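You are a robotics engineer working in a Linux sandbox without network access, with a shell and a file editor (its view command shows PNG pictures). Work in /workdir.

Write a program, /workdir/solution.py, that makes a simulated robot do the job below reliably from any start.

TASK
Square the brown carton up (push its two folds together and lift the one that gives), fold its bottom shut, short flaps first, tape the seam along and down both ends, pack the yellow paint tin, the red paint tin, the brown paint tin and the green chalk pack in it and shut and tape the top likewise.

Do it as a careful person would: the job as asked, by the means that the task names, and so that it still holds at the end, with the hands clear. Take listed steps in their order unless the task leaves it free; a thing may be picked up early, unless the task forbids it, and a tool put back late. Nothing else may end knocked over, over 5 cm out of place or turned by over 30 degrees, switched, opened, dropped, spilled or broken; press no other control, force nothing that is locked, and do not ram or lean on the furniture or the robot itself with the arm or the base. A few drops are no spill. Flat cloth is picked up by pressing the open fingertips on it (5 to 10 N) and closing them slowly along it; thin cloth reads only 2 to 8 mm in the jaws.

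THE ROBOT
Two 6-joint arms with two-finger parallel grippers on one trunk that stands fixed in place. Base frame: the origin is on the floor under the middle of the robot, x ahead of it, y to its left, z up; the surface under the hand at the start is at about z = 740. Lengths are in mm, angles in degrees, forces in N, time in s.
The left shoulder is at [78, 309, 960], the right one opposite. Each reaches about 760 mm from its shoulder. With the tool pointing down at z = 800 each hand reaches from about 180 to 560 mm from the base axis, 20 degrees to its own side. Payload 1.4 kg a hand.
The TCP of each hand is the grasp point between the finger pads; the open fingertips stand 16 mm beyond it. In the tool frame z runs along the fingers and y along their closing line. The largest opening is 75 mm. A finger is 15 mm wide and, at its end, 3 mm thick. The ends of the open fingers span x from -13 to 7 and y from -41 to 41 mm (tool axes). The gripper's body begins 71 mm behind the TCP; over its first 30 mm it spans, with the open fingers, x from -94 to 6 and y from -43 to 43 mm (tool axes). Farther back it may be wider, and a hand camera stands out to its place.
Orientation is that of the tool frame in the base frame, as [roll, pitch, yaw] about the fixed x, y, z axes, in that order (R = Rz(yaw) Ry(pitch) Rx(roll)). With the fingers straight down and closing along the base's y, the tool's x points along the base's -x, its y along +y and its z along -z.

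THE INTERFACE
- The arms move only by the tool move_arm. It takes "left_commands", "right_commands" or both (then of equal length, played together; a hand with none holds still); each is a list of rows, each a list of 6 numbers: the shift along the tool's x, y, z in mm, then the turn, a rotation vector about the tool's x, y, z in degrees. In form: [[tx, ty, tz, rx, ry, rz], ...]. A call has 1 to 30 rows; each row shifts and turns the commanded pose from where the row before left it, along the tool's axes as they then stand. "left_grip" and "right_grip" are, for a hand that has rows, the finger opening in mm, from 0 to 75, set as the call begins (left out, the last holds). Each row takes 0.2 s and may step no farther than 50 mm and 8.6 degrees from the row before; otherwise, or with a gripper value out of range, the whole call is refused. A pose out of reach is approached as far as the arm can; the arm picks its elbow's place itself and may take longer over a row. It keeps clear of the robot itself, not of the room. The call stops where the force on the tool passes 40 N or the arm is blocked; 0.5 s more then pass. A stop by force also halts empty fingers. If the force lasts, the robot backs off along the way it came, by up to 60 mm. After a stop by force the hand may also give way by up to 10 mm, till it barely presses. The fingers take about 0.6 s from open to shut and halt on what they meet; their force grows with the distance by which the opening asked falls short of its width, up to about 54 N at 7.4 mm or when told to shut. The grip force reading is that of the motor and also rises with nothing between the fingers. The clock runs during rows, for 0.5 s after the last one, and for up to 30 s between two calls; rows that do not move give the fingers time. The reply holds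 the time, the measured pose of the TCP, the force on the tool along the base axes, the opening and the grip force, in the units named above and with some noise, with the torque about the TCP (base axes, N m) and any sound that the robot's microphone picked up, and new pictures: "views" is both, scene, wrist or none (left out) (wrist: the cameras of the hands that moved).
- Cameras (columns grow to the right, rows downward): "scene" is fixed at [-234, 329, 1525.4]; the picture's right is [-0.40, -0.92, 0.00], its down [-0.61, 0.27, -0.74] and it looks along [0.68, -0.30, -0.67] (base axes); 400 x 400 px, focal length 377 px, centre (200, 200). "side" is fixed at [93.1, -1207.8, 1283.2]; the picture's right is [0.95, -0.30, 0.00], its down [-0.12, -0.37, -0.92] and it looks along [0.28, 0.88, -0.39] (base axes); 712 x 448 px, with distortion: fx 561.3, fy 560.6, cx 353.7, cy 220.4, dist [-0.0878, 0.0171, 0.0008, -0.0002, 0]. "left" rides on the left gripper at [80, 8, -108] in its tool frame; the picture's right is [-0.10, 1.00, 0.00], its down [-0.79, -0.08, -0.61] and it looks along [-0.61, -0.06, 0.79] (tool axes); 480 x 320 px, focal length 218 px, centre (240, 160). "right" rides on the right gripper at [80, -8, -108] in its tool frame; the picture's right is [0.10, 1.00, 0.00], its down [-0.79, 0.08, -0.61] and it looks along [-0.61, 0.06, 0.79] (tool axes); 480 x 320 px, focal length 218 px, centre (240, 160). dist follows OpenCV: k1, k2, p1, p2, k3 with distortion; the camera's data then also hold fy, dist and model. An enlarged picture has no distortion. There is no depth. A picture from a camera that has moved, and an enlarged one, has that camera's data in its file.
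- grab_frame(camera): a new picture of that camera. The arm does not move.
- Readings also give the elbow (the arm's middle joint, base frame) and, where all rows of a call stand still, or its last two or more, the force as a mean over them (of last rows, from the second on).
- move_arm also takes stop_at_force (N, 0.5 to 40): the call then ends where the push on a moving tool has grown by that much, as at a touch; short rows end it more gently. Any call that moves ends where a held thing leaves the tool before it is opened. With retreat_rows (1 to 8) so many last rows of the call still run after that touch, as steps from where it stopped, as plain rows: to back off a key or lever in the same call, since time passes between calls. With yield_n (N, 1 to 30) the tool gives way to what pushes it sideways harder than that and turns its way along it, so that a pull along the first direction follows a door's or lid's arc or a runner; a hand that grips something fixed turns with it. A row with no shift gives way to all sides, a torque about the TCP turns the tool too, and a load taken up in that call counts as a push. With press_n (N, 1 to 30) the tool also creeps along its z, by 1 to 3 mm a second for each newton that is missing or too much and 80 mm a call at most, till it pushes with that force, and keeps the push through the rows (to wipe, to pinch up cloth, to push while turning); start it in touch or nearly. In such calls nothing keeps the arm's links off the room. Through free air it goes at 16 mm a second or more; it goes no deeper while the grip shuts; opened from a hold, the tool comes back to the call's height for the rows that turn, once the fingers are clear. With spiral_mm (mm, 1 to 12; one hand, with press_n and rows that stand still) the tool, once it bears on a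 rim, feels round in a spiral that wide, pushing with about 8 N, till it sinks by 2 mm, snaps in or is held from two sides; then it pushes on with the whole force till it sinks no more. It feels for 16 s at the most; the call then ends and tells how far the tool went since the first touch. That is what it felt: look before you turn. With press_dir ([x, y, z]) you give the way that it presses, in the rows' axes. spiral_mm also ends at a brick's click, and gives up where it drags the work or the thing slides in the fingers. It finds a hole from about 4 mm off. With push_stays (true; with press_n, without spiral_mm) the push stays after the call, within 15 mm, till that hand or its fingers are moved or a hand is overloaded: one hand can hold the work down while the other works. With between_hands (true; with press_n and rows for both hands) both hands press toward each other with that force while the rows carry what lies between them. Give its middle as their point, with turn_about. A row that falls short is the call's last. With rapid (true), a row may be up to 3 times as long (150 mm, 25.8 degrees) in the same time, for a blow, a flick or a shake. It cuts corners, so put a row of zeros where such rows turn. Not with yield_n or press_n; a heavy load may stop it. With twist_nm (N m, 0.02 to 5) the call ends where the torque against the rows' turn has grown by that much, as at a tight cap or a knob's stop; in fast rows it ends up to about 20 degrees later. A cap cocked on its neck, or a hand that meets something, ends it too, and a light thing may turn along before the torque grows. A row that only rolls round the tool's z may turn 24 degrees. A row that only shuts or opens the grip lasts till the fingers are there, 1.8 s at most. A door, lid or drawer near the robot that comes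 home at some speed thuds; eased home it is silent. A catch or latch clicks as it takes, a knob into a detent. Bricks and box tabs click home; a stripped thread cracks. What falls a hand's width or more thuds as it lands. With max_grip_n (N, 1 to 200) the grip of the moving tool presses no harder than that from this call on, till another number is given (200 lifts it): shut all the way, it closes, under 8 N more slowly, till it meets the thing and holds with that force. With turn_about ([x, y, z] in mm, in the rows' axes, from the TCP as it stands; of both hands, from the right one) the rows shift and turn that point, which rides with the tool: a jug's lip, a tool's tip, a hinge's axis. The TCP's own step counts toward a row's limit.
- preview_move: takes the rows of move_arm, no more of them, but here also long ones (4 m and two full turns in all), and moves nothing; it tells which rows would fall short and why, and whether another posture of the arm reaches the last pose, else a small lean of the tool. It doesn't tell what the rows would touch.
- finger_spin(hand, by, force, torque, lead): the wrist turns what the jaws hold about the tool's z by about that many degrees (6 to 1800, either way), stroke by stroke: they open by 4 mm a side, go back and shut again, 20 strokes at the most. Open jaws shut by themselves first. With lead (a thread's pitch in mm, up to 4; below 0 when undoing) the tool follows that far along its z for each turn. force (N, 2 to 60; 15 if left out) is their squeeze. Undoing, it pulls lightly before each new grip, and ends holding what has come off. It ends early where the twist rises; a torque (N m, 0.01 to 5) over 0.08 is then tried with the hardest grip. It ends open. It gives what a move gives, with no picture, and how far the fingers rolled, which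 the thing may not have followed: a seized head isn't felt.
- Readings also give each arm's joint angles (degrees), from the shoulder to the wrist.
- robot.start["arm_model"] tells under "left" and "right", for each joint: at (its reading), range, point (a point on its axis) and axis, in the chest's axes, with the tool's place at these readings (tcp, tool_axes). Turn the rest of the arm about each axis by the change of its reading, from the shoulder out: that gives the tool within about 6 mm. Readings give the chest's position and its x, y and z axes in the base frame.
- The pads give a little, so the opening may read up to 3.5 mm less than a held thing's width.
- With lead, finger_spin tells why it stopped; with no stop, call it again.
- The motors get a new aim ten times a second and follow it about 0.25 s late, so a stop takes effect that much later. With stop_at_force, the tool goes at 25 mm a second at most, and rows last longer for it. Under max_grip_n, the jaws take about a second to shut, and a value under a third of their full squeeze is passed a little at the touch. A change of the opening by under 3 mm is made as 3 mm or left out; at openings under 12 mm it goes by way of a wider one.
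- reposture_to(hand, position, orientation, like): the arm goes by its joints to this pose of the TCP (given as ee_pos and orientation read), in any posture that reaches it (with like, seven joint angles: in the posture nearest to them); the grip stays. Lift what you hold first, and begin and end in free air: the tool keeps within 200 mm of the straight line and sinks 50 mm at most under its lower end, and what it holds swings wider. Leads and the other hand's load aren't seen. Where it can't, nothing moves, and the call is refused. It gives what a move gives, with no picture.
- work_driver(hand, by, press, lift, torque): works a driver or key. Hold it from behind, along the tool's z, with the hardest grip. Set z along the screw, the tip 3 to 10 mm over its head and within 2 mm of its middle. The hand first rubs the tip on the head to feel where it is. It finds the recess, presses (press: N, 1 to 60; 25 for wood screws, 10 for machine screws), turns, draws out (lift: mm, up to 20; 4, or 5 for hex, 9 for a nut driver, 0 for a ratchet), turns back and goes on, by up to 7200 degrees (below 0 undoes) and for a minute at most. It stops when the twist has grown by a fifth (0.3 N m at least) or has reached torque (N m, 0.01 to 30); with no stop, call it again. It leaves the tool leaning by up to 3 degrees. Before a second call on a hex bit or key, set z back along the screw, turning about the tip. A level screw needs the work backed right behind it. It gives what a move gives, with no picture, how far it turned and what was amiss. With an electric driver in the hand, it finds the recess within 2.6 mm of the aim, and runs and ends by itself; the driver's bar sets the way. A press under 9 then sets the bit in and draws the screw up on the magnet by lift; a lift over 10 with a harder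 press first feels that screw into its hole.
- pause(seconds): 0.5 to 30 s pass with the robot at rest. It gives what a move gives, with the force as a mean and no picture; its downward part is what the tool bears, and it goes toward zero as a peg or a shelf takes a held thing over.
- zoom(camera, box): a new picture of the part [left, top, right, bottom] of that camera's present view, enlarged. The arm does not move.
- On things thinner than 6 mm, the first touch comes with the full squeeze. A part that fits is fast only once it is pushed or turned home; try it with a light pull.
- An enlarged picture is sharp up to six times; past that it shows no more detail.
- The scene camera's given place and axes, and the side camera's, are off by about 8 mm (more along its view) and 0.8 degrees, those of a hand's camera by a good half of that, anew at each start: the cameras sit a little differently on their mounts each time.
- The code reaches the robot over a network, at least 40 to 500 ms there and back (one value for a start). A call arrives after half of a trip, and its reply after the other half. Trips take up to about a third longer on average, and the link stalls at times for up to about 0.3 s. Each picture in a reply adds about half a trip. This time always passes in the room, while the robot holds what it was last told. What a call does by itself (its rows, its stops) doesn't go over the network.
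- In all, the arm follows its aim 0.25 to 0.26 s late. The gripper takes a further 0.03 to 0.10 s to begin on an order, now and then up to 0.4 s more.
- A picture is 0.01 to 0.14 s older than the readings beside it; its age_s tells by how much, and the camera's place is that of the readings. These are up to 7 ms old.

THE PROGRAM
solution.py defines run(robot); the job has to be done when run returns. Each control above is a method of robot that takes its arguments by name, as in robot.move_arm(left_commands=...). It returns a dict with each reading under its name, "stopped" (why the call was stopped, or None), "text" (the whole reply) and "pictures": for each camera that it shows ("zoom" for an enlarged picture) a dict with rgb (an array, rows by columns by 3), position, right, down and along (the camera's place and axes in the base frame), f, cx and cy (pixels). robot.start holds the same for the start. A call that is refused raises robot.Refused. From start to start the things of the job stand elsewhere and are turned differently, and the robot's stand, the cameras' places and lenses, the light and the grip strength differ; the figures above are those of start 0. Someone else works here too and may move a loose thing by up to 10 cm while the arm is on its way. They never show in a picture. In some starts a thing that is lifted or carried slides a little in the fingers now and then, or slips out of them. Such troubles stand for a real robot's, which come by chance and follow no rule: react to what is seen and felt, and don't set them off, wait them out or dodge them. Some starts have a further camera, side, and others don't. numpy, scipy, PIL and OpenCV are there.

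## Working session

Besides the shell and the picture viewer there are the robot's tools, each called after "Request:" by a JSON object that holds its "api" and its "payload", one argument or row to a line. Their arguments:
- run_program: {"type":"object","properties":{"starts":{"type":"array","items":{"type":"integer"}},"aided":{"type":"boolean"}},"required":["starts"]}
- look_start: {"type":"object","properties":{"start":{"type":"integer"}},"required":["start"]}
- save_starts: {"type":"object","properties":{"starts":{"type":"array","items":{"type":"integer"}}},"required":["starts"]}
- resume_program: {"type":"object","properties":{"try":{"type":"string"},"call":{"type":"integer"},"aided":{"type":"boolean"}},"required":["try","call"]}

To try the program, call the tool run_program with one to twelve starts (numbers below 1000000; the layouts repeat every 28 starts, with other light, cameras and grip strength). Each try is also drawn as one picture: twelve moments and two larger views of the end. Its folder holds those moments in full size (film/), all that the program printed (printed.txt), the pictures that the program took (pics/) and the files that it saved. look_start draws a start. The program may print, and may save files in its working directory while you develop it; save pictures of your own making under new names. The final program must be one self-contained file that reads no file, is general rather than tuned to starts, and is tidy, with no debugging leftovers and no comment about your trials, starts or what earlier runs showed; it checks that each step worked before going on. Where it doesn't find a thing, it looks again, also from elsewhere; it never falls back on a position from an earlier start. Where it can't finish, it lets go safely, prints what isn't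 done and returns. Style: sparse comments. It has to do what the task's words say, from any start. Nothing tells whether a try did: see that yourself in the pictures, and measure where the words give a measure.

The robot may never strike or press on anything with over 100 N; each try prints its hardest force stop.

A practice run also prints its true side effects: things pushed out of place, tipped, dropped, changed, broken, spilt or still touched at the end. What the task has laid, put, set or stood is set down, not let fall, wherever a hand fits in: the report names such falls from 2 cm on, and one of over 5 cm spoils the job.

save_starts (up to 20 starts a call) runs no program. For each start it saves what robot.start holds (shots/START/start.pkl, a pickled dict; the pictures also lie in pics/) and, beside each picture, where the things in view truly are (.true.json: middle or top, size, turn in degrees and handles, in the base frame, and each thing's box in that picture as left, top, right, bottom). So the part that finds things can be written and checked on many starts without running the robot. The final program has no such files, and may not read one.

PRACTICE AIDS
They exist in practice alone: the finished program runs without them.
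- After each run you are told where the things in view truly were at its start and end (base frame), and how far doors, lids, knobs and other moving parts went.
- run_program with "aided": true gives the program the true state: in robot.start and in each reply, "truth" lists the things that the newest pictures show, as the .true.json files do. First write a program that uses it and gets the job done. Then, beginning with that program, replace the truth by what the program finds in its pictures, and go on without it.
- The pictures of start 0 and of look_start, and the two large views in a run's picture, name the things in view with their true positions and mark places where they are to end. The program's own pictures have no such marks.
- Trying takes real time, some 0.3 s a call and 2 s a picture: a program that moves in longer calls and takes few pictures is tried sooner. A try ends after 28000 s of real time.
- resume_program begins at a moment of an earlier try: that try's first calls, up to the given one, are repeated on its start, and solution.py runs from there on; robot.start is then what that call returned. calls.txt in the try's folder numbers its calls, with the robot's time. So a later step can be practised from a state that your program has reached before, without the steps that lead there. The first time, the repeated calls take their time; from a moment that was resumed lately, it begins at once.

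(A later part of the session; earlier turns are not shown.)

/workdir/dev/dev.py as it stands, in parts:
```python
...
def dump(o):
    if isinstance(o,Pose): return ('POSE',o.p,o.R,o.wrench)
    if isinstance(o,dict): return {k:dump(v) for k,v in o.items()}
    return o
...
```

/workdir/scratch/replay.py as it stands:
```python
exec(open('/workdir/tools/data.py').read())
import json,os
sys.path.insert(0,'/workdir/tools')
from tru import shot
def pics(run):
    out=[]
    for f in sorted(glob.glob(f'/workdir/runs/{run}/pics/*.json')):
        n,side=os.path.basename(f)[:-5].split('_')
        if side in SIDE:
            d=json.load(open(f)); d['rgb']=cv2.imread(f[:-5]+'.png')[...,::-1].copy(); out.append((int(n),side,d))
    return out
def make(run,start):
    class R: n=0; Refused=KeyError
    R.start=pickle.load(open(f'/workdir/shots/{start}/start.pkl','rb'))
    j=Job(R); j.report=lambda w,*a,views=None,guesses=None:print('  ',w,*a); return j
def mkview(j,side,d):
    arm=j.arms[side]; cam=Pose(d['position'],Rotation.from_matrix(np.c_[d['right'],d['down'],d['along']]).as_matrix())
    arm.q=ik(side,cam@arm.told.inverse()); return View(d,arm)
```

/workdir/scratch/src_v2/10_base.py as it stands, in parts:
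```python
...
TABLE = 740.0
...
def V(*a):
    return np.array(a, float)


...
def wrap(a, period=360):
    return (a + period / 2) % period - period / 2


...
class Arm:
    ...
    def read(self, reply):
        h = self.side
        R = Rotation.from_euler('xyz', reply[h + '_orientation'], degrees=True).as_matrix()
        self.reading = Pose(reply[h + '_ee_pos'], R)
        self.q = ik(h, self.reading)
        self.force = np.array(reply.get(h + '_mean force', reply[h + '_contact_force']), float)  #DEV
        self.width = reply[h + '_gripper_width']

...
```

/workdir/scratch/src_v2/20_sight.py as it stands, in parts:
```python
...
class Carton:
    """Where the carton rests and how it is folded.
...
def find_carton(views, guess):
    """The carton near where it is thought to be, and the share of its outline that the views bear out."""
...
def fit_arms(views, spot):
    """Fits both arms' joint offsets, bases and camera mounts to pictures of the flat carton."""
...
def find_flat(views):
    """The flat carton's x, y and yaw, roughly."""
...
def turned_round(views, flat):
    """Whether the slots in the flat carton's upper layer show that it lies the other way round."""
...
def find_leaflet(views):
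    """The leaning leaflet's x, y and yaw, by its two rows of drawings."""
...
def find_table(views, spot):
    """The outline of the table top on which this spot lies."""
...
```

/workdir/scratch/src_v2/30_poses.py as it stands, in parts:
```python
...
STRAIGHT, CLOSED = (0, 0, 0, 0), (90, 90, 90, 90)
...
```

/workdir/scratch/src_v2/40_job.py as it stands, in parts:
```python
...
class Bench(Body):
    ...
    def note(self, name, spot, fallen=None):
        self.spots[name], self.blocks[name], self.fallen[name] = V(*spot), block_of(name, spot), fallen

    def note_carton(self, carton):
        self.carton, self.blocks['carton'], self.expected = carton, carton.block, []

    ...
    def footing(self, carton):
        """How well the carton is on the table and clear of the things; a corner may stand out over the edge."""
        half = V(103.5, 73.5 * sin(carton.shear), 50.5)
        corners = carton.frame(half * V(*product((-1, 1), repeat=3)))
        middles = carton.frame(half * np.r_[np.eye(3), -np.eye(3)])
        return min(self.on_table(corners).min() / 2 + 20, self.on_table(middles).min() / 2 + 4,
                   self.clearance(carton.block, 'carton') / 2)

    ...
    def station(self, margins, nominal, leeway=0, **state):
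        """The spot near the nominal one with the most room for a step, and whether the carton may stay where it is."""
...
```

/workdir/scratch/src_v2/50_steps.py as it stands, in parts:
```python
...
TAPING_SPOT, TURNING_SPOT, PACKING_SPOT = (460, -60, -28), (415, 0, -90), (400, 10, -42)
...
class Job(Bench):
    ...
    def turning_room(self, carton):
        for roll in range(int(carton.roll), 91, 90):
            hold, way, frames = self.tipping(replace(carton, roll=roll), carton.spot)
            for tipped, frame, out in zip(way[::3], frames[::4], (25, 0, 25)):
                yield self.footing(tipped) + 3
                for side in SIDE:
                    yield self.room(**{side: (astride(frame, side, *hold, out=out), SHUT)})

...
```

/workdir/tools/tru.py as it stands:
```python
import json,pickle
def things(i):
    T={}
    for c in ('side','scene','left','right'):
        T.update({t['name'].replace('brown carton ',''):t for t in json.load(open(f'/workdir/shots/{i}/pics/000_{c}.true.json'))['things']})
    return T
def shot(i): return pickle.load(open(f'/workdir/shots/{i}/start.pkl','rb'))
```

```bash
cd /workdir && cat src/10_base.py src/30_poses.py
```

```text
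from contextlib import suppress
from dataclasses import dataclass, replace
from functools import lru_cache, partial
from itertools import product

import cv2
import numpy as np
from scipy.spatial.transform import Rotation

TABLE = 740.0
SIDE = {'left': 1, 'right': -1}
OTHER = {'left': 'right', 'right': 'left'}
LIMITS = np.array([[-148, 173], [-88, 118], [37, 175], [-88, 88], [2, 178], [-118, 118]], float)
STIFFNESS = np.array([80, 80, 80, 10.5, 10.5, 10])
DOWN = np.diag([-1.0, 1.0, -1.0])
TIP = np.array([0.0, 0.0, 16.0])
PAD = np.array([-3.0, 0.0, 16.0])
EDGE = np.array([0.0, 3.0, 16.0])
UP = np.array([0.0, 0.0, 1.0])
STEP_PRICE = 0.6
MOST_GIVE = 128  # a hand that stays much farther behind its command counts as blocked


class Trouble(Exception):
    pass


def V(*a):
    return np.array(a, float)


def unit(v):
    return v / np.linalg.norm(v, axis=-1, keepdims=True)


def sin(a):
    return np.sin(np.radians(a))


def cos(a):
    return np.cos(np.radians(a))


def atan(y, x):
    return np.degrees(np.arctan2(y, x))


def wrap(a, period=360):
    return (a + period / 2) % period - period / 2


def Rx(a):
    return np.array([[1, 0, 0], [0, cos(a), -sin(a)], [0, sin(a), cos(a)]])


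def Ry(a):
    return np.array([[cos(a), 0, sin(a)], [0, 1, 0], [-sin(a), 0, cos(a)]])


def Rz(a):
    return np.array([[cos(a), -sin(a), 0], [sin(a), cos(a), 0], [0, 0, 1]])


def turn(vector):
    return cv2.Rodrigues(np.radians(np.array(vector, float)))[0]


def rotvec(R):
    return Rotation.from_matrix(R).as_rotvec(degrees=True)


class Pose:
    """A frame, with the force (N) and moment (N m) that a hand is to exert there."""

    def __init__(self, p, R=np.eye(3), wrench=np.zeros(6)):
        self.p, self.R, self.wrench = np.array(p, float), R, wrench

    def __matmul__(self, other):
        return Pose(self.p + self.R @ other.p, self.R @ other.R)

    def __call__(self, *point):
        return np.asarray(point[0] if len(point) == 1 else point, float) @ self.R.T + self.p

    def inverse(self):
        return Pose(-self.R.T @ self.p, self.R.T)

    def moved(self, *by):
        return Pose(self.p + (by[0] if len(by) == 1 else V(*by)), self.R, self.wrench)

    def pushing(self, force, at=TIP):
        force = np.asarray(force, float)
        return Pose(self.p, self.R, self.wrench + np.r_[force, np.cross(self.R @ at / 1000, force)])

    def twisting(self, moment):
        return Pose(self.p, self.R, self.wrench + np.r_[0, 0, 0, moment])

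    def toward(self, other, t):
        return Pose(self.p + t * (other.p - self.p), turn(t * rotvec(other.R @ self.R.T)) @ self.R,
                    self.wrench + t * (other.wrench - self.wrench))


def rows_between(a, b, step, swing):
    """A change of force counts as a way too, since the soft arm covers it as long as it touches nothing."""
    force = np.linalg.norm((b.wrench - a.wrench)[:3])
    way, angle = np.linalg.norm(b.p - a.p) + 3 * force, np.linalg.norm(rotvec(b.R @ a.R.T))
    return int(np.ceil(max(way / step, angle / swing, force / 3, 1)))


def place(point, R, at=TIP):
    return Pose(point - R @ np.asarray(at, float), R)


def level(x, y, yaw=0, z=TABLE):
    return Pose((x, y, z), Rz(yaw))


def hand(heading, tilt):
    """Fingers down, then swung forward by tilt toward the heading."""
    return Rz(heading) @ Ry(-tilt) @ DOWN


def best_of(options, margins):
    """The option whose smallest margin is the greatest, and that margin."""
    best, most = None, -np.inf
    for option in options:
        low = np.inf
        for margin in margins(option):
            low = min(low, margin)
            if low <= most:
                break
        else:
            best, most = option, low
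    return best, most


def nearest(margins, centre, steps, counts, enough=10):
    """Like best_of, on a grid round the centre, where each step from it has its price."""
    def priced(k):
        price = STEP_PRICE * np.linalg.norm(k)
        yield enough - price
        yield from (margin - price for margin in margins(np.add(centre, np.multiply(k, steps))))

    k, margin = best_of(sorted(product(*(range(-n, n + 1) for n in counts)), key=np.linalg.norm), priced)
    return np.add(centre, np.multiply(k, steps)), margin + STEP_PRICE * np.linalg.norm(k)


# ---------------------------------------------------------------- arms

def chain(side, q):
    s = SIDE[side]
    base = V(60, 300 * s, 960)
    R = Rz(-s * q[0])
    points, axes = [base, base + 20 * R[:, 0]], [-s * UP] + [R[:, 1]] * 3
    for angle, link in zip(q[1:4], ((0, 0, 264), (-60, 0, 245), (0, 0, 74))):
        R = R @ Ry(angle)
        points.append(points[-1] + R @ link)
    axes.append(-s * R[:, 0])
    R = R @ Rx(-s * (q[4] - 90)) @ Rz(-s * q[5])
    points.append(points[-1])
    axes.append(-s * R[:, 2])
    return Pose(points[-1] + R @ (44, 0, 166.3), R), np.array(points), np.array(axes)


def fk(side, q):
    return chain(side, q)[0]


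def ik(side, pose):
    s = SIDE[side]
    wrist = pose(-44, 0, -166.3) - V(60, 300 * s, 960)
    bearing = atan(wrist[1], wrist[0])
    M = Rz(-bearing) @ pose.R
    yaw = -np.degrees(np.arcsin(np.clip(M[1, 2], -1, 1)))
    pitch = wrap(atan(M[0, 2], M[2, 2]) - 120) + 120
    N = Rx(-yaw) @ Ry(-pitch) @ M
    x, y = np.hypot(*wrist[:2]) - 20 - 74 * sin(pitch), wrist[2] - 74 * cos(pitch)
    upper, fore = 264, np.hypot(60, 245)
    c = (x * x + y * y - upper ** 2 - fore ** 2) / (2 * upper * fore)
    bend = np.degrees(np.arccos(np.clip(c, -1, 1)))
    shoulder = atan(x, y) - atan(fore * sin(bend), upper + fore * cos(bend))
    elbow = bend + 13.76 - 200 * max(0, c - 1)
    return V(-s * bearing, shoulder, elbow, pitch - shoulder - elbow, 90 - s * yaw, -s * atan(N[1, 0], N[0, 0]))


def torques(side, q, wrench):
    tool, points, axes = chain(side, q)
    return (axes * (np.cross((tool.p - points) / 1000, wrench[:3]) + wrench[3:])).sum(1)


def sag(q):
    """How far the links give under the arm's own weight."""
    upper, fore, hand = sin(np.cumsum(q[1:4]) - (0, 14, 0)) * (8.0, 4.6, 1.45)
    return V(0, 0.05 * (upper + fore + hand), 0.05 * (fore + hand), 0.13 * hand, 0, 0)


def unstretched(q):
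    """The posture with the elbow bent to its limit where it was straighter; the hand falls short along the arm."""
    short = max(0, LIMITS[2, 0] - q[2])
    back = 0.49 * min(short, 23)
    return q + (0, -back, short, back - short, 0, 0) if short else q


def slack(q):
    """The degrees left to the nearest joint limit; beyond the arm's reach, about the mm by which it is too short."""
    bent = unstretched(q)
    left = np.minimum(bent - LIMITS[:, 0], LIMITS[:, 1] - bent)
    left[2] -= (bent[2] - q[2]) / 2
    return float(left.min())


FINGER = np.array([[0, 2, 11, 6], [-2, 3, -2, 8], [-7, 5, -18, 12], [-10, 8, -36, 16], [-45, 4, -46, 14],
                   [-72, 4, -54, 12], [-90, 4, -58, 8], [-4, 17, -57, 12]], float)
PALM = np.array([[x, y, -76, 20] for x in (-14, -44, -74) for y in (-23, 23)] +
                [[-44, 0, z, 32] for z in (-110, -140, -170)] +
                [[x, 0, -120, 8] for x in (0, 20, 40, 60)] + [[87, y, -114, 20] for y in (-9, 9)], float)


def hand_balls(width):
    finger = FINGER + (0, width / 2, 0, 0)
    return np.vstack([finger, finger * (1, -1, 1, 1), PALM])


ARM_RADII = (32, 32, 25, 42, 45, 50, 55, 60, 48, 46, 46)
SHUT, OPEN, NOTHING = hand_balls(0), hand_balls(75), np.zeros((0, 4))
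LATTICE = V(*product(np.linspace(-1, 1, 7), np.linspace(-1, 1, 7), (-1, 0, 1)))


class Block:
    def __init__(self, pose, *half):
        self.pose, self.half = pose, V(*half)

    def gap(self, balls):
        d = np.abs((balls[:, :3] - self.pose.p) @ self.pose.R) - self.half
        return (np.linalg.norm(np.maximum(d, 0), axis=1) + np.minimum(d.max(1), 0) - balls[:, 3]).min()

    @property
    def balls(self):
        return np.c_[self.pose(LATTICE * self.half), np.zeros(len(LATTICE))]


def height(balls):
    return (balls[:, 2] - balls[:, 3]).min() - TABLE


def gap_between(a, b):
    return (np.linalg.norm(a[:, None, :3] - b[None, :, :3], axis=2) - a[:, None, 3] - b[None, :, 3]).min()


def find_way(start, goal, gap, room=25):
    """Joint postures from start to goal that keep clear, by two random trees grown toward each other."""
    ends = [(q, min(gap(q) - 3, room)) for q in (start, goal)]

    def free(a, b):
        n = int(np.abs(b - a).max() / 2.5) + 1
        for k in np.random.default_rng(n).permutation(n):
            q = a + (b - a) * (k + 1) / n
            if gap(q) < min([room] + [g + max(0, np.abs(q - e).max() - 8) for e, g in ends]):
                return False
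        return True

    if free(start, goal):
        return [goal]
    rng = np.random.default_rng(0)
    trees = [[[start]], [[goal]]]
    for i in range(1500):
        own, other = trees[i % 2], trees[1 - i % 2]
        aim = np.clip(start + (goal - start) * rng.random() + rng.normal(0, 15 + i / 20, 6), *(LIMITS + (4, -4)).T)
        near = min(own, key=lambda way: np.linalg.norm(way[-1] - aim))
        q = near[-1] + (aim - near[-1]) * min(1, 35 / np.linalg.norm(aim - near[-1]))
        if not free(near[-1], q):
            continue
        own.append(near + [q])
        link = min(other, key=lambda way: np.linalg.norm(way[-1] - q))
        if free(q, link[-1]):
            rest = (own[-1] + link[::-1])[::1 - 2 * (i % 2)]
            way = [start]
            while len(rest) > 1:
                rest = rest[next(k for k in range(len(rest) - 1, 0, -1) if k == 1 or free(rest[0], rest[k])):]
                way.append(rest[0])
            return way[1:]
    raise Trouble('no clear way for the arm')


class Arm:
    def __init__(self, side, reply):
        self.side = side
        self.offset, self.base = np.zeros(6), np.zeros(3)
        self.friction = V(0.5, 0.55, 0.5, 0.3, 0.3, 0.3)
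        self.load, self.held, self.adrift = None, NOTHING, False
        self.read(reply)
        self.reset()
        picture = reply['pictures'][side]
        axes = Rotation.from_matrix(np.c_[picture['right'], picture['down'], picture['along']]).as_matrix()
        self.mount = self.told = self.reading.inverse() @ Pose(picture['position'], axes)

    def read(self, reply):
        h = self.side
        R = Rotation.from_euler('xyz', reply[h + '_orientation'], degrees=True).as_matrix()
        self.reading = Pose(reply[h + '_ee_pos'], R)
        self.q = ik(h, self.reading)
        self.force = np.array(reply.get(h + '_mean force', reply[h + '_contact_force']), float)  #DEV
        self.width = reply[h + '_gripper_width']

    def reset(self):
        self.q_aim, self.heading, self.bias = self.q, np.zeros(6), np.zeros(6)
        self.aim, self.command = self.pose, self.steer(self.pose) if self.load else self.reading

    def true(self, q):
        return fk(self.side, q + self.offset + sag(q)).moved(self.base)

    @property
    def pose(self):
        return self.true(self.q)

    def joints(self, pose):
        q = ik(self.side, pose.moved(-self.base)) - self.offset
        return q - sag(q)

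    def balls(self, q, shape=None):
        """The hand and the arm as rows of centre and radius."""
        shape = np.vstack([hand_balls(self.width), self.held]) if shape is None else shape
        tool, p, axes = chain(self.side, q + self.offset)
        out = SIDE[self.side] * axes[4]
        arm = [p[4] + 40 * out, p[4] + 68 * out, (p[3] + p[4]) / 2 + 55 * out]
        arm += [*np.linspace(p[3], p[2], 5), *np.linspace(p[2], p[1], 6)[1:4]]
        return np.c_[np.vstack([tool(shape[:, :3]), arm]) + self.base, np.r_[shape[:, 3], ARM_RADII]]

    def steer(self, pose):
        """The command that makes the soft joints rest at this pose under its wrench, their load and friction."""
        if self.load:
            pose = pose.pushing(self.load[0] * UP, self.load[1])
        q = self.joints(pose)
        self.worst = min(getattr(self, 'worst', (99,)), (slack(q), *q.round()))  #DEV
        if slack(q) < -15:
            raise Trouble('out of reach')
        q = np.clip(unstretched(q), *LIMITS.T)
        self.heading = np.clip(self.heading + (q - self.q_aim) / 0.3, -1, 1)
        self.bias = self.bias * np.exp(-np.abs(q - self.q_aim).max() / 30)
        self.q_aim = q
        give = np.degrees(torques(self.side, q, pose.wrench) / STIFFNESS)
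        give *= MOST_GIVE / max(MOST_GIVE, np.linalg.norm(fk(self.side, q + give).p - fk(self.side, q).p))
        return fk(self.side, np.clip(unstretched(q + self.bias + self.heading * self.friction + give), *LIMITS.T))

    def trim(self):
        error = self.q_aim - self.q
        wrong = np.abs(error) > 0.06
        self.heading = np.where(wrong & (self.heading * np.sign(error) < 0.6), 0.6 * np.sign(error), self.heading)
        self.bias = np.clip(self.bias + wrong * error, -2.5, 2.5)

    def row(self, command):
        step = self.command.inverse() @ command
        self.command = command
        return np.r_[step.p, rotvec(step.R)]


class Body:
    def __init__(self, robot):
        self.robot, self.reply = robot, robot.start
        self.arms = {h: Arm(h, robot.start) for h in SIDE}
        self.left, self.right = self.arms['left'], self.arms['right']
        self.blocks = {}

    def take(self, reply):
        self.reply = reply
        for arm in self.arms.values():
            arm.read(reply)
        return reply

    def move(self, left=None, right=None, step=30.0, swing=6.0, rest=0, **options):
        """Leads the hands through their poses in step."""
        ways = {h: list(w) if isinstance(w, (list, tuple)) else [w]
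                for h, w in (('left', left), ('right', right)) if w is not None}
        for h in SIDE:
            if h + '_grip' in options:
                ways.setdefault(h, [self.arms[h].aim])
        commands = {h: [] for h in ways}
        for i in range(max(map(len, ways.values()))):
            legs = {h: (self.arms[h].aim, w[min(i, len(w) - 1)]) for h, w in ways.items()}
            n = max(rows_between(a, b, step, swing) for a, b in legs.values())
            for h, (a, b) in legs.items():
                commands[h] += [self.arms[h].steer(a.toward(b, k / n)) for k in range(1, n + 1)]
                self.arms[h].aim = b
        self.send(commands, rest, **options)

    def gap(self, side, width=0, ignore=()):
        """How far a posture keeps from the table, the things and the robot itself."""
        arm, other = self.arms[side], self.arms[OTHER[side]]
        shape, others = np.vstack([hand_balls(max(arm.width, width)), arm.held]), other.balls(other.q)
        blocks = [block for name, block in self.blocks.items() if name not in ignore]

        def gap(q):
            own = arm.balls(q, shape)
            upper_arm = np.linspace((60, 300 * SIDE[side], 930, 42), (*own[-4, :3], 42), 7)
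            return min([height(own), gap_between(own, others) - 22, gap_between(own[:len(shape)], upper_arm)] +
                       [block.gap(own) for block in blocks])
        return gap

    def room(self, *ignore, apart=5, **hands):
        """The least of the joints' slack (degrees) and half the gaps (mm) that these poses and hand shapes leave."""
        found, shapes = [], []
        for side, (pose, shape) in hands.items():
            q = self.arms[side].joints(pose)
            if slack(q) < -6:
                return slack(q)
            shapes.append(self.arms[side].balls(q, shape))
            found += [slack(q)] + [block.gap(shapes[-1]) / 2 for name, block in self.blocks.items()
                                   if name != 'carton' and name not in ignore]
        return min(found + [(gap_between(*shapes) - apart) / 1.5] if len(shapes) == 2 else found)

    def travel(self, side, pose, grip=None, ignore=(), **options):
        arm = self.arms[side]
        if slack(arm.joints(pose)) < -10:
            raise Trouble('out of reach')
        goal = np.clip(unstretched(arm.joints(pose)), *LIMITS.T)
        if grip is not None:
            options[side + '_grip'] = grip
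        for _ in range(2):
            way = [arm.q_aim] + find_way(arm.q_aim, goal, self.gap(side, grip or 0, ignore))
            poses = [arm.aim]
            for a, b in zip(way, way[1:]):
                n = int(max(np.abs(b - a).max() / 7, np.linalg.norm(arm.true(b).p - arm.true(a).p) / 40)) + 1
                poses += [arm.true(a + (b - a) * k / n) for k in range(1, n + 1)]
            self.move(**{side: poses[1:]}, step=48, swing=8.3, **options)
            off = arm.true(goal).inverse() @ arm.pose
            if max(np.linalg.norm(off.p) / 5, np.linalg.norm(rotvec(off.R))) < (8 if arm.adrift or arm.load else 5):
                return
            print('TRAVEL AGAIN', side, arm.adrift, arm.q - goal)  #DEV
            if not arm.adrift:
                min(self.blocks.values(), key=lambda block: block.gap(arm.balls(arm.q))).half += 10
                self.move(**{side: poses[::-1]}, step=48, swing=8.3)
                raise Trouble("something is in the arm's way")
            arm.reset()
        raise Trouble('the arm does not get where it is sent')

    def anchor(self, side):
        """Sets the commanded pose anew, as a stop or a row that falls short shifts it by an unknown amount."""
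        arm = self.arms[side]
        angles = Rotation.from_matrix(arm.command.R).as_euler('xyz', degrees=True)
        with suppress(self.robot.Refused):
            self.take(self.robot.reposture_to(hand=side, position=arm.command.p.tolist(), orientation=angles.tolist(),
                                              like=self.reply[side + '_joint angles']))
            arm.adrift = False
        print('ANCHOR', side, arm.adrift, arm.reading.p - arm.command.p, rotvec(arm.reading.R @ arm.command.R.T))  #DEV

    def settle(self, *hands, within=0.7):
        """Takes out what the joints fall short of their aim in free air."""
        for _ in range(5):
            arms = [a for a in map(self.arms.get, hands) if np.linalg.norm(a.pose.p - a.aim.p) > within]
            if not arms:
                break
            for arm in arms:
                arm.trim()
            self.move(**{arm.side: arm.aim for arm in arms})

    def grip(self, side, width):
        self.move(**{side: [self.arms[side].aim] * 4, side + '_grip': width})
        return self.arms[side].width

    def send(self, commands, rest=0, **options):
        rows = {h: [] for h in commands}
        for poses in zip(*commands.values()):
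            starts = [self.arms[h].command for h in commands]
            n = max(rows_between(a, b, 49, 8.4) for a, b in zip(starts, poses))
            for h, a, b in zip(commands, starts, poses):
                rows[h] += [self.arms[h].row(a.toward(b, k / n)).tolist() for k in range(1, n + 1)]
        for h in rows:
            rows[h] += [[0.0] * 6] * rest
        count = len(next(iter(rows.values())))
        for i in range(0, count, 30):
            reply = self.take(self.robot.move_arm(**{h + '_commands': r[i:i + 30] for h, r in rows.items()}, **options))
            short = [text for key, text in reply.items() if 'out of reach' in key]
            if short: print('SHORT', self.robot.n, [key for key in reply if 'out of reach' in key], short)  #DEV
            for h in rows:
                self.arms[h].adrift |= bool(short or reply['stopped'])
            if reply['stopped'] or any('other arm' in text for text in short):
                print('STOP', reply['stopped'])  #DEV
                for h in rows:
                    self.arms[h].reset()
                raise Trouble(f'the arm was stopped ({reply["stopped"] or "by the other arm"})')


# ---------------------------------------------------------------- grips

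GOODS = {'yellow': 'yellow paint tin', 'red': 'red paint tin', 'brown': 'brown paint tin', 'green': 'green chalk pack'}
TINS = ('yellow', 'red', 'brown')
SLOTS = {'yellow': (38, -1), 'red': (-38, 1), 'brown': (38, 1), 'green': (-38, -1)}
SIZES = {**dict.fromkeys(TINS, (50, 50, 38)), 'green': (75, 45, 26), 'gun': (320, 20, 58)}
RIGHTING = Pose((25, 0, 2), Ry(35)) @ Pose((-25, 0, 0)) @ ON_SIDE.inverse()  # a fallen tin, tipped past its balance
STRAIGHT, CLOSED = (0, 0, 0, 0), (90, 90, 90, 90)

# The tape gun lies on its side, the roll over its frame's origin. It tapes with the handle held the other way round.
ROLLER, GUN_MIDDLE, GUN_WEIGHT = V(105, -63, 29), V(-10, -10, 29), 4.7
GUN = V(*[(28 * cos(a), 28 * sin(a), 29, 32) for a in range(0, 360, 60)],
        *[(x, -24, 29, 20) for x in (-70, -100, -130, -160, -178)], (*ROLLER, 26), (70, -46, 29, 26))
TAPING = Pose((-82, -24, 29), Ry(-15) @ Rz(180) @ DOWN)
BEND = 19 * np.pi / 2
TAPE_END = 97 + BEND + 43


def block_of(name, spot):
    if name == 'leaflet':
        return Block(level(*spot) @ SHEET @ Pose((0, 148, -60)), 212, 150, 62)
    if name == 'gun':
        return Block(level(*spot) @ Pose((-32, -20, 28)), 160, 64, 28)
    return Block(level(*spot) @ Pose(UP * SIZES[name] / 2), *V(*SIZES[name]) / 2)


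def balls_of(name, grip):
    """A held thing's balls in the tool frame."""
    balls = GUN if name == 'gun' else V(*[(x, 0, SIZES[name][2] / 2, 24) for x in V(-1, 1) * (SIZES[name][0] / 2 - 20)])
    return np.c_[grip.inverse()(balls[:, :3]), balls[:, 3]]


def carrying(name, heading, tilt):
    """A grip, in the thing's frame, to set it elsewhere."""
    if name == 'gun':
        return Pose((-85, -24, 29), hand(heading, tilt))
    point = Rz(heading) @ V(5 * sin(tilt), 0, 20 if name == 'green' else 28)
    return place(point, hand(heading, tilt), V(-3, 0, 10 if name == 'green' else 7))


def packing(name, heading):
    """A shallow grip that keeps the camera over the flaps when the thing stands in the carton."""
    return place(V(0, 0, SIZES[name][2] - 2), hand(heading, -8), V(-12 if name == 'green' else -3, 0, 8))


def in_slot(carton, name, inset, z):
    u, s = SLOTS[name]
    R = Rz(carton.yaw) @ Ry(-np.interp(z, (140, 225), (0, 18))) @ hand(-90 * s, -8)
    return place(level(*carton.spot)(u, s * (41 - inset), z), R, V(-3, 0, 8))


def pressing(flat, side, u, v, tilt, z=7, force=0):
    """Shut fingertips on the flat carton, pointing away from their shoulder."""
    point = level(*flat.spot)(u, v, z)
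    return place(point, hand(atan(point[1] - 300 * SIDE[side], point[0] - 60), tilt), V(4, 0, 16)).pushing(-force * UP)


def at_fold(flat, side, u, z, inward=0, down=0, lean=30):
    """Shut fingertips at one fold of the flat carton; u counts from the middle of the wall that stays down."""
    s, frame = SIDE[side], level(*flat.spot)
    pose = frame @ place(V(u - 70, 0, z), Ry(-s * lean) @ hand(90, 0), TIP if s > 0 else EDGE)
    return pose.pushing(frame.R @ V(s * inward, 0, -down))


def raising(flat, hinge, angle, share=1, out=0):
    """The right hand on the rising fold, with the push that keeps it from slipping off."""
    angles = (0, 12, 25, 40, 60, 95, 105, 120, 160)
    inward = share * np.interp(angle, angles, (24, 24, 14, 9, 6, 4.5, 3.2, 2, 1))
    down = share * np.interp(angle, angles, (0, 1.8, 2.6, 2.7, 2.8, 3.5, 6, 6, 5))
    u, z = hinge[0] + 140 * cos(angle), hinge[1] + 140 * sin(angle)
    return at_fold(flat, 'right', u - inward / 3 + out, z, inward, down)


def backing(flat, angle, share=1):
    """The left hand at the fold that stays down."""
    return at_fold(flat, 'left', -106, 2, share * np.interp(angle, (12, 40, 95, 105), (24, 9, 4, 0)),
                   np.interp(angle, (12, 60), (8, 3)), np.interp(angle, (40, 100), (30, 48)))


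def long_hinge(carton, s):
    return carton.rim @ Pose(s * V(70 * cos(carton.shear), 1.7 + 70 * sin(carton.shear), 0))


def pinch(carton, s, along, lean, bend=0, flip=1):
    """A grip on the long flap at side s, bent inward by bend, with the fingers leaning along it."""
    y, z = V(0, flip, 0), -V(sin(lean), 0, cos(lean))
    return long_hinge(carton, s) @ Pose((0, 0, 0), Rx(s * bend)) @ Pose((along, 0, 54), np.c_[np.cross(y, z), y, z])


def steadying(carton, side):
    """A hold on the long flap about which the other hand's push on a short flap turns the walls toward square."""
    return pinch(carton, -SIDE[side], -60 * SIDE[side], -48 * SIDE[side], flip=SIDE[side])


def standing_up(lying, spot, share):
    """The left hand that tips the lying carton onto its far end by the upper flap."""
    carton = lying.at(lying.spot + share * (spot - lying.spot), roll=90 * share - 90)
    grip = pinch(carton, 1, -50, -45, np.interp(share, (0, 1 / 3, 1), (-25, -8, -7)))
    return grip.moved(0, 0, np.interp(share, (0, 0.22, 1), (0, 20, 30)))


def on_short_flap(rim, side, angle, out=0, force=0):
    s = -SIDE[side]
    normal = rim.R @ V(s * cos(angle), 0, sin(angle))
    R = rim.R @ hand(90 + 90 * s, np.interp(angle, (90, 130, 165), (35, 22, 5)))
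    hinge = V(s * 100, -s * np.interp(angle, (40, 90), (20, 0)), -3.5)
    point = rim(hinge + V(-s * sin(angle), 0, cos(angle)) * np.interp(angle, (0, 90, 140), (58, 54, 50)))
    return place(point + normal * (3.5 + 10 * abs(normal @ R[:, 0]) + out), R, PAD).pushing(-force * normal)


def on_both_short_flaps(carton, s, z, force=0):
    n, tilt = (-35, 12) if s > 0 else (-8, 8)
    return (carton.rim @ place(V(0, n, z), hand(90, np.interp(z, (25, 90), (tilt, 25))), PAD)).pushing(-force * UP)


def bending(carton, s, angle):
    """The left hand on a long flap, with the crease's moment and a push that keeps the carton down."""
    pose, hinge = pinch(carton, s, -86, -83, angle), long_hinge(carton, s)
    pose = pose.pushing(-3 * min(1, angle / 10 + 0.3) * UP, pose.inverse()(hinge(-86, 0, 0)))
    return pose.twisting(0.28 * s * min(1, angle / 25) * hinge.R[:, 0])


def on_both_long_flaps(carton, z, force=0):
    return (carton.rim @ place(V(-72, 0, z), hand(0, 42), V(5, 0, 16))).pushing(-force * UP)


def beside_seam(carton, z, force=0, brace=0):
    pose = place(carton.rim(0, 52, z), Rz(carton.yaw + 28) @ hand(-90, 50) @ Rz(-90), PAD)
    return pose.pushing(-force * UP - brace * carton.rim.R[:, 0])


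def astride(frame, side, splay, pitch, at, half=103.5, out=0, force=0):
    """Shut fingers against the wall that faces their arm, tipped onto the corner that doesn't slip."""
    s = SIDE[side]
    along, inward = V(0, sin(pitch), cos(pitch)), V(s, 0, 0)
    y, z = s * (sin(splay) * along - cos(splay) * inward), cos(splay) * along + sin(splay) * inward
    pose = frame @ place(V(-s * (half + 2 + out), *at), np.c_[np.cross(y, z), y, z] @ Ry(-6), PAD)
    return pose.pushing(force * s * frame.R[:, 0], PAD)


def track(distance):
    """The roller's middle at a distance along the tape from the seam's middle, and the surface's normal and run."""
    end, past = -np.sign(distance), abs(distance) - 97
    angle = end * 90 * np.clip(past / BEND, 0, 1)
    normal = V(sin(angle), 0, cos(angle))
    point = V(end * min(abs(distance), 97), 0, -3.5 - max(0, past - BEND)) + 19 * normal
    return point, normal, V(-cos(angle), 0, sin(angle))


def distance_on_track(point):
    u, z = abs(point[0]) - 97, point[2] + 3.5
    return -np.sign(point[0]) * (97 + (u if u < min(0, z) else BEND - z if z < 0 else BEND * atan(u, z) / 90))


def rolling(rim, point, lean, grip=TAPING):
    return rim @ place(point, Ry(-lean) @ V([0, 1, 0], [0, 0, -1], [-1, 0, 0]), ROLLER) @ grip


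def gun_lean(distance):
    return np.interp(distance, (-35, 82, 95), (0, 52, 58))
```

```bash
cd /workdir && cat > scratch/r131.py <<'E'
exec(open('/workdir/scratch/replay.py').read())
j=make('124_start131',131); P=pics('124_start131')
V_=lambda a,b:[mkview(j,s,d) for n,s,d in P if a<=n<=b]
views=V_(1,48); flat=find_flat(views[:6]); flat,seen=fit_arms(views,flat); print(flat,seen)
j.note_carton(Carton(*flat[:2], wrap(flat[2] + 180 * turned_round(views, flat) + 90) - 90))
j.table=find_table(views,V(*flat[:2],TABLE)); print(j.table[:,0].tolist()); j.note('leaflet',find_leaflet(views)); print(j.spots)
del j.blocks['unseen']
for n,s in dict(yellow=(444,368,0),red=(390,288,0),brown=(405,447,0),green=(506,449,-55),gun=(440,-570,44)).items(): j.note(n,s)
views=V_(222,274); flat,seen=fit_arms(views,find_flat(views[:6])); print(flat,seen,[a.offset for a in j.arms.values()])
for a,b,gs in ((625,628,[(500,-60,-28),(520,-60,-28)]),(650,653,[(460,-30,-48),(440,-30,-55)]),(670,673,[(415,0,-90),(415,-30,-90)])):
    g,seen=max((find_carton(V_(a,b),Carton(*s,0,87,CLOSED)) for s in gs),key=lambda f:f[1]); j.note_carton(g); print(a,g,round(seen,2),'footing %.1f room %.1f'%(j.footing(g),min(j.turning_room(g))),end='')
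    print('   fine',j.station(j.turning_room,TURNING_SPOT))
pickle.dump({k:v for k,v in j.__dict__.items() if k not in('robot','reply','report')},open('/workdir/scratch/j131.pkl','wb'))
E
time python3 scratch/r131.py
```

```text
[ 507.8 -128.4  -88.4] 0.9720514253773057
[[800.0, 530.0], [695.0, 535.0], [385.0, 540.0], [350.0, 540.0], [345.0, 530.0], [325.0, -685.0], [325.0, -730.0], [330.0, -755.0], [790.0, -795.0], [800.0, -795.0]]
{'leaflet': array([843., -95., -90.])}
[ 452.4 -125.8  -91.2] 0.9203065134099617 [array([-0.1,  0.3, -0.5, -5. , -2.9,  2. ]), array([-1.2, -1.1,  0.4,  0.7, -0.2, -4.4])]
625 Carton(x=np.float64(458.634960685376), y=np.float64(-62.8115272368645), yaw=np.float64(-28.758049554897028), roll=0, shear=np.float64(86.62242196828738), upper=(np.float64(89.99999416397358), np.float64(89.99999966252216), np.float64(90.00000476727342), np.float64(90.0)), lower=(np.float64(1.1713732064454419), np.float64(0.30096422071544465), np.float64(0.31460214693153277), np.float64(1.214977244713042))) 0.96 footing 18.8 room -228.9   station turning_room [430. -30. -90.] 10.0 -228.93577129659434
   fine (array([430., -30., -90.]), np.False_)
650 Carton(x=np.float64(446.6928088709964), y=np.float64(-28.131727086612724), yaw=np.float64(-50.17467300619379), roll=0, shear=np.float64(86.14431709087641), upper=(np.float64(90.0000007517273), np.float64(89.99999979814699), np.float64(89.99999409911624), np.float64(90.0)), lower=(np.float64(-0.6443934543204912), np.float64(0.1341997785848395), np.float64(-0.333485379765564), np.float64(0.3783062875853707))) 0.93 footing 13.9 room -153.7   station turning_room [430. -30. -90.] 10.0 -153.69714802610326
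   fine (array([430., -30., -90.]), np.False_)
670 Carton(x=np.float64(422.8831407822063), y=np.float64(-32.88811085227449), yaw=np.float64(-85.02843108909629), roll=0, shear=np.float64(87.4834083814741), upper=(np.float64(89.9999962323), np.float64(90.0), np.float64(90.00000479896086), np.float64(90.0)), lower=(np.float64(0.08383087045336465), np.float64(0.5924537425138969), np.float64(0.0), np.float64(0.23532484092113734))) 1.0 footing 11.0 room 3.7   station turning_room [430. -30. -90.] 10.0 3.689500679863798
   fine (array([430., -30., -90.]), False)
real	0m6.569s
user	0m7.997s
sys	0m0.284s
```

```bash
cd /workdir && sed -n '/^class Carton/,/^def /p' src/20_sight.py | head -90; cat tools/b.sh; cat src/60_run.py; cat > solution.py <<'E'
def run(robot):
    print(robot.start['text'])
    for camera in ('scene', 'side', 'left', 'right'):
        robot.grab_frame(camera=camera)
E
```

```text
class Carton:
    """Where the carton rests and how it is folded.

    Its frame lies in the middle of the walls, x along the long ones and z toward the upper end. Roll is the turn
    from standing so, shear the angle between the walls. The flaps go round from the long one at -y; 0 is straight.
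    """
    x: float
    y: float
    yaw: float
    roll: float = -90
    shear: float = FLAT
    upper: tuple = (0, 0, 0, 0)
    lower: tuple = (0, 0, 0, 0)

    def at(self, spot, **changes):
        return replace(self, x=spot[0], y=spot[1], yaw=spot[2], **changes)

    @property
    def spot(self):
        return V(self.x, self.y, self.yaw)

    @property
    def frame(self):
        R = Rz(self.yaw) @ Rx(-self.roll)
        return Pose((self.x, self.y, TABLE - (boards(self.shear, self.upper, self.lower) @ R[2]).min()), R)

    @property
    def rim(self):
        return self.frame @ Pose((0, 0, 50.5))

    @property
    def parts(self):
        return list(self.frame(boards(self.shear, self.upper, self.lower)))

    @property
    def block(self):
        corners = boards(self.shear, self.upper, self.lower).reshape(-1, 3)
        low, high = corners.min(0), corners.max(0)
        return Block(self.frame @ Pose((low + high) / 2), *(high - low) / 2)


@lru_cache(200)
def boards(shear, upper, lower):
#!/bin/bash
# b.sh LAST [run stage] [extra.py] : development build
cd /workdir; R=None; [ -n "$2" ] && R="('$2',$3)"
{ cat src/10_base.py src/20_sight.py src/30_poses.py src/40_job.py src/50_steps.py; echo; echo "LAST=${1:-99}; RESUME=$R; PROBE=${PROBE:-0}"; cat dev/harness.py $4; } > solution.py; python3 -m py_compile solution.py
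[ -n "$2" ] && grep "== $3 " runs/$2/log.txt; true


def run(robot):
    job = Job(robot)
    steps = job.steps()
    for i, (_, step) in enumerate(steps):
        try:
            job.do(step)
        except Exception as trouble:
            left = [name for name, _ in steps[i:]]
            if step != job.return_gun:
                with suppress(Exception):
                    job.do(job.return_gun)
                    left.pop()
            print(f'Stopped: {trouble}. Not done: {"; ".join(left)}.')
            return
    print('The carton is packed and taped shut.')
```

Request:
{"api": "resume_program", "payload": {
  "try": "124_start131",
  "call": 626
}}

```text
start 131: the program ran to its end; ended at 1247 s after 4 calls; force stops 0; side effects: carton right is still touched; carton left is still touched; picture: runs/126_start131/film.png
truly, at the start (base frame, mm): yellow paint tin middle [579.0, 183.0, 759.0], turned 48.0 degrees; brown carton inside top [455.0, -48.0, 813.0], turned -88.0 degrees; red paint tin middle [663.0, 174.0, 759.0], turned -99.0 degrees; brown paint tin middle [476.0, 119.0, 759.0], turned 180.0 degrees; green chalk pack middle [417.0, 236.0, 753.0], turned -93.0 degrees; brown carton front bottom flap middle [413.0, -50.0, 742.0], turned to 0.0 degrees (shut 90.0, open 0.0); brown carton left bottom flap middle [415.0, -20.0, 748.0], turned to 0.0 degrees (shut 90.0, open 0.0); brown carton back bottom flap middle [419.0, -190.0, 751.0], turned to 0.0 degrees (shut 90.0, open 0.0); brown carton right bottom flap middle [424.0, -220.0, 744.0], turned to -0.0 degrees (shut 90.0, open 0.0); brown carton left wall middle [498.0, -16.0, 748.0], turned to 2.0 degrees (shut 90.0, open 0.0); brown carton back wall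 middle [505.0, -186.0, 751.0], turned to 178.0 degrees (shut 90.0, open 0.0); brown carton right wall middle [506.0, -216.0, 744.0], turned to 2.0 degrees (shut 90.0, open 0.0); brown carton left top flap middle [580.0, -13.0, 748.0], turned to 0.0 degrees (shut 90.0, open 0.0); brown carton front top flap middle [585.0, -43.0, 742.0], turned to 0.0 degrees (shut 90.0, open 0.0); brown carton back top flap middle [591.0, -182.0, 751.0], turned to 0.0 degrees (shut 90.0, open 0.0); brown carton right top flap middle [589.0, -213.0, 744.0], turned to -0.0 degrees (shut 90.0, open 0.0)
truly, at the end (base frame, mm): brown carton middle [433.0, -17.0, 892.0], turned -90.0 degrees; yellow paint tin middle [444.0, 368.0, 759.0], turned 61.0 degrees; red paint tin middle [390.0, 288.0, 759.0], turned -57.0 degrees; brown paint tin middle [405.0, 447.0, 759.0], turned -156.0 degrees; green chalk pack middle [506.0, 449.0, 753.0], turned -55.0 degrees; brown carton right wall middle [399.0, -122.0, 829.0], turned to 87.3 degrees (shut 90.0, open 0.0); brown carton left wall middle [399.0, 82.0, 828.0], turned to 87.3 degrees (shut 90.0, open 0.0); brown carton left top flap middle [326.0, 81.0, 867.0], turned to 0.0 degrees (shut 90.0, open 0.0); brown carton right top flap middle [326.0, -122.0, 867.0], turned to -0.0 degrees (shut 90.0, open 0.0); brown carton back bottom flap middle [427.0, -24.0, 773.0], turned to 90.1 degrees (shut 90.0, open 0.0); brown carton front top flap middle [356.0, -17.0, 932.0], turned to 0.6 degrees (shut 90.0, open 0.0); brown carton back wall middle [365.0, -24.0, 765.0], turned to 92.7 degrees (shut 90.0, open 0.0); brown carton back top flap middle [289.0, -24.0, 806.0], turned to 0.7 degrees (shut 90.0, open 0.0); carton leaflet middle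 [830.0, -78.0, 873.0], turned -89.0 degrees; red tape gun middle [380.0, -577.0, 769.0], turned 50.0 degrees
truly, parts that move: brown carton front bottom flap turns from 90 (shut) to 0 (open) degrees: 0 at the start, -1.4 to 90.3 on the way, 90.1 at the end; brown carton left bottom flap turns from 90 (shut) to 0 (open) degrees: 0 at the start, 0 to 148.4 on the way, 89.8 at the end; brown carton back bottom flap turns from 90 (shut) to 0 (open) degrees: 0 at the start, -18.5 to 90.3 on the way, 90.1 at the end; brown carton right bottom flap turns from 90 (shut) to 0 (open) degrees: -0 at the start, -0 to 132.5 on the way, 89.8 at the end; brown carton left wall turns from 90 (shut) to 0 (open) degrees: 2 at the start, 2 to 135 on the way, 87.3 at the end; brown carton back wall turns from 90 (shut) to 0 (open) degrees: 178 at the start, 45 to 178 on the way, 92.7 at the end; brown carton right wall turns from 90 (shut) to 0 (open) degrees: 2 at the start, 2 to 135 on the way, 87.3 at the end; brown carton left top flap turns from 90 (shut) to 0 (open) degrees: 0 at the start, 0 to 0 on the way, 0 at the end
time_s: 1245.6
left_ee_pos: [411.3, 94.0, 856.6]
left_orientation: [-130.8, -27.2, -174.6]
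left_contact_force: [-1.2, 9.9, 3.1]
left_moment: [0.19, 0.07, -0.09]
left_gripper_width: 0.0
left_finger_force: 45.7
left_joint angles: [9.6, 50.7, 0.0, 81.7, 56.6, 36.1, 23.1]
left_elbow: [281.1, 262.2, 1126.9]
right_ee_pos: [410.0, -133.4, 861.0]
right_orientation: [128.9, -27.3, 173.5]
right_contact_force: [0.2, -10.6, 2.8]
right_moment: [-0.14, 0.04, 0.15]
right_gripper_width: 0.0
right_finger_force: 46.1
right_joint angles: [3.8, 49.9, 0.0, 83.6, 61.0, 35.2, 16.1]
right_elbow: [281.0, -285.1, 1130.2]
left joints allow a turn about the tool's z of: [150.0, -90.0]
right joints allow a turn about the tool's z of: [100.0, -140.0]
chest position: [0.0, -0.0, 959.9]
chest axes: [[1.0, 0.0, 0.0], [0.0, 1.0, 0.0], [0.0, 0.0, 1.0]]
```

```bash
cd /workdir && cp scratch/final_v2.py solution.py && cat dev/harness.py && f=$(grep -l "turning_room" runs/1[01]*/log.txt | tail -1) && echo $f && sed -n '/== 6 /,/== 7 /p' $f | cut -c1-260; grep -l "turning_room" runs/*/log.txt | wc -l
```

```text
import pickle, sys, types, time, traceback, os
np.set_printoptions(precision=1, suppress=True, linewidth=220)
def _register():
    m = sys.modules.get(__name__) or sys.modules.setdefault(__name__, types.ModuleType(__name__))
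    for k in ('Pose', 'Block', 'Arm', 'Carton', 'View'): setattr(m, k, globals()[k])
class _Un(pickle.Unpickler):
    def find_class(s, mod, name): return globals()[name] if name in ('Pose', 'Block', 'Arm', 'Carton', 'View') else super().find_class(mod, name)
class Counter:
    def __init__(s, robot, n=0): s._r = robot; s.n = n; s.start = robot.start; s.Refused = robot.Refused; s.truth = {}; s.fresh = set()
    def __getattr__(s, k):
        f = getattr(s._r, k)
        def g(**kw):
            r = f(**kw); s.n += 1; s.last = r
            for t in r.get('truth', []): n = t['name'].replace('brown carton ', ''); s.truth[n] = t; s.fresh.add(n)
            return r
        return g
def fmt(x):
    if isinstance(x, Carton): return f'[{x.x:.0f} {x.y:.0f} {x.yaw:.1f} r{x.roll:.0f} s{x.shear:.0f} U' + ','.join('%.0f' % a for a in x.upper) + ' L' + ','.join('%.0f' % a for a in x.lower) + ']'
    if isinstance(x, (float, np.floating)): return '%.2f' % x
    if isinstance(x, dict): return ' '.join(f'{k}{fmt(v)}' for k, v in x.items())
    if isinstance(x, (list, tuple)): return '(' + ' '.join(map(fmt, x)) + ')'
    return str(x)
class Dev(Job):
    gauge = Pose((0, 0, 0))
    def say(s, *a):
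        with open('log.txt', 'a') as f: print(s.robot.n, *map(fmt, a), file=f)
    def snap(s, side):
        pic = s.robot.grab_frame(camera=side)['pictures'][side]; v = View(pic, s.arms[side]); v.n = s.robot.n; v.raw = pic['rgb']; return v
    def true_carton(s):
        T, F = s.robot.truth, s.robot.fresh; g = lambda n: s.gauge(T[n]['centre']); o = []
        if {'back wall', 'brown carton'} <= F: o.append((g('back wall') + g('brown carton')) / 2)
        elif {'left wall', 'right wall'} <= F: o.append((g('left wall') + g('right wall')) / 2)
        if 'brown carton' in F: o += ['y%.1f' % (wrap(T['brown carton']['yaw'] + atan(s.gauge.R[1, 0], s.gauge.R[0, 0]) + 70, 180) - 70), 't%s' % T['brown carton'].get('tilt')]
        for n in ('right wall', 'left wall'):
            if n in F: o.append('s%.0f' % T[n]['now']); break
        return o + [''.join(w[0] for w in n.replace('back', 'k').split()[:2]) + '=%.0f' % T[n]['now'] for n in sorted(F) if 'flap' in n and 2.5 < abs(T[n]['now']) and abs(T[n]['now'] - 90) > 1.5]
    def probe(s, *a):
        if PROBE: s.robot.fresh = set(); s.robot.grab_frame(camera='scene'); s.say('   probe', *a, '|', *s.true_carton())
    def report(s, what, *a, views=None, **k):
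        T = s.robot.truth; extra = []
        if what == 'calibrate' and 'back wall' in T:
            w = T['back wall']; yaw = atan(w['axis'][1], w['axis'][0]) + 90; yaw = a[0][2] + wrap(yaw - a[0][2], 180)
            true = level(*w['centre'][:2], atan(w['axis'][1], w['axis'][0]) + 90) @ Pose((-70, 0, 0))
            s.gauge = level(*a[0]) @ level(*true.p[:2], yaw).inverse(); extra = ['true', true.p[:2], yaw]
        if what == 'calibrate': extra += [arm.offset for arm in s.arms.values()]
        if what == 'survey':
            for n, x in a[0].items():
                t = T.get(GOODS.get(n, {'gun': 'red tape gun', 'leaflet': 'carton leaflet'}.get(n)))
                if t: extra += [n, (x[:2] - s.gauge(V(*t['centre']) + (n == 'gun') * Rz(t['yaw']) @ V(36, 8.5, 0))[:2])]
            extra += ['table', s.table[:, 0].min(0), s.table[:, 0].max(0)]
        if what in ('close', 'fallen'):
            t = T.get(GOODS.get(a[0], 'red tape gun')); extra = []
            if t: extra += ['true', s.gauge(V(*t['centre']) + (a[0] == 'gun') * Rz(t['yaw']) @ V(36, 8.5, 0)), t['yaw'], t.get('tilt')]
        if what == 'TROUBLE': extra = [l.strip().split(', ')[-1][3:] for l in traceback.format_exc().split('\n') if 'File' in l][1:]
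        if what == 'tape': extra = [tape_shown.contrast]; tape_shown.contrast = []
        if what == 'look': extra = ['| true'] + s.true_carton()
        if views is not None:
            _register(); s.robot.fresh = set()
            pickle.dump((what, a, k, [(v.arm.side, v.q, cv2.imencode('.png', v.raw)[1], v.f, v.centre) for v in views], s.arms, s.gauge, T), open('v_%04d_%s.pkl' % (s.robot.n, what), 'wb'))
        s.say(what, *a, *extra)
    def send(s, commands, rest=0, **o):
        try: super().send(commands, rest, **o)
        finally:
            for h in commands:
                w = s.arms[h].__dict__.pop('worst', (99,))
                if w[0] < -0.5: s.say('  LIMIT', h, V(*w))
                a = s.arms[h]
                with open('trace.txt', 'a') as f: print(s.robot.n, h[0], 'tip', a.pose(TIP), 'err', a.pose(TIP) - a.aim(TIP), 'rot', rotvec(a.pose.R @ a.aim.R.T), 'F', a.aim.wrench[:3], a.force, 'w', a.width, file=f)
            g = gap_between(*[a.balls(a.q) for a in s.arms.values()])
            if g < 8: s.say('  NEAR', round(g))
            heard = s.reply.get('heard')
            if heard and 'rip' != str(heard): s.say('  heard', heard)
def run(robot):
    _register(); first = 0
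    if RESUME:
        first = RESUME[1]; n, state = _Un(open(f'/workdir/runs/{RESUME[0]}/state_{first}.pkl', 'rb')).load()
        job = Dev.__new__(Dev); job.__dict__.update(state); job.robot = Counter(robot, n)
    else: job = Dev(Counter(robot))
    import builtins; globals()['print'] = lambda *a, **k: builtins.print(*a, **k) if k else job.say(*a)
    t0 = time.time()
    for i, (name, step) in enumerate(job.steps()):
        if i < first: continue
        pickle.dump((job.robot.n, {k: v for k, v in job.__dict__.items() if k not in ('robot', 'reply')}), open(f'state_{i}.pkl', 'wb'))
        job.say('==', i, name, 't%.0f real %.0f cpu %.0f' % (getattr(job, 'reply', robot.start)['time_s'], time.time() - t0, time.process_time()))
        if i >= LAST: break
        try: job.do(step)
        except Exception as e:
            job.say('FAILED', [l.strip()[18:] for l in traceback.format_exc().split('\n') if 'File' in l][1:], repr(e)); builtins.print('FAILED', i, name, job.robot.n, repr(e)); return
    builtins.print('done', job.robot.n)
runs/115_start87/log.txt
538 == 6 turn the carton over t1145 real 2209 cpu 26
538 station turning_room [460  30 -90] 3.63 -586.06
538 drag [489.  -57.8 -28.5] [474. -30. -56.] (-90 73.50) ((35 120) (55 195)) [ 6.5 20.4]
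544 lags [2.5 0.9] [1.5 4.9] [0. 0.]
545 lags [2.5 0.9] [1.6 3.6] [-0.2  0.8]
546 lags [2.5 0.9] [1.7 0.7] [-0.4  1.3]
557 look [478 -25 -56.5 r0 s86 U90,90,90,90 L-1,0,-0,0] 0.92 | true [474.  -25.1 861. ] y-56.6 t90 s87
557 station turning_room [460  30 -90] 3.63 -364.74
557 drag [477.8 -25.4 -56.5] [460.  30. -90.] (0 103.50) ((55 195) (55 120)) [13.   8.4]
564 lags [0.8 0.4] [2.3 6.7] [0. 0.]
565 lags [0.8 0.4] [1.5 5.4] [0.3 1.3]
566 lags [0.8 0.4] [1.4 3.8] [0.4 2.3]
577 look [457 30 -87.0 r0 s87 U90,90,90,90 L-0,0,-0,1] 0.94 | true [454.1  30.8 861. ] y-87.6 t90 s87
577 station turning_room [460  30 -90] 3.63 -26.42
577 drag [456.9  30.2 -87. ] [460.  30. -90.] (0 103.50) ((55 195) (55 195)) [16.6 16.4]
583 lags [3.8 4.5] [-0.8  4.2] [0. 0.]
584 lags [3.8 4.5] [1.4 4.3] [-0.9 -0.1]
585 lags [3.8 4.5] [1.8 4.3] [-1.4 -0.1]
596 look [460 32 -88.3 r0 s87 U90,90,90,90 L0,0,-0,2] 0.94 | true [457.5  32.8 861. ] y-88.6 t90 s87
596 station turning_room [460  30 -90] 3.63 -9.79
596 station turning_room [460  30 -90] 3.63 -9.79
612 look [455 30 -91.4 r90 s87 U90,90,90,90 L-0,1,-0,1] 0.93 | true [452.1  29.7 813.5] y-91.6 t180 s87
612 station turning_room [460  30 -90] 3.63 2.15
612 station turning_room [460  30 -90] 3.63 2.15
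628 look [456 31 -93.2 r180 s88 U90,90,90,90 L2,2,2,3] 0.97 | true [454.6  31.3 792. ] y-92.6 t90 s87
628 == 7 pack the yellow paint tin t1382 real 2595 cpu 48
68
```

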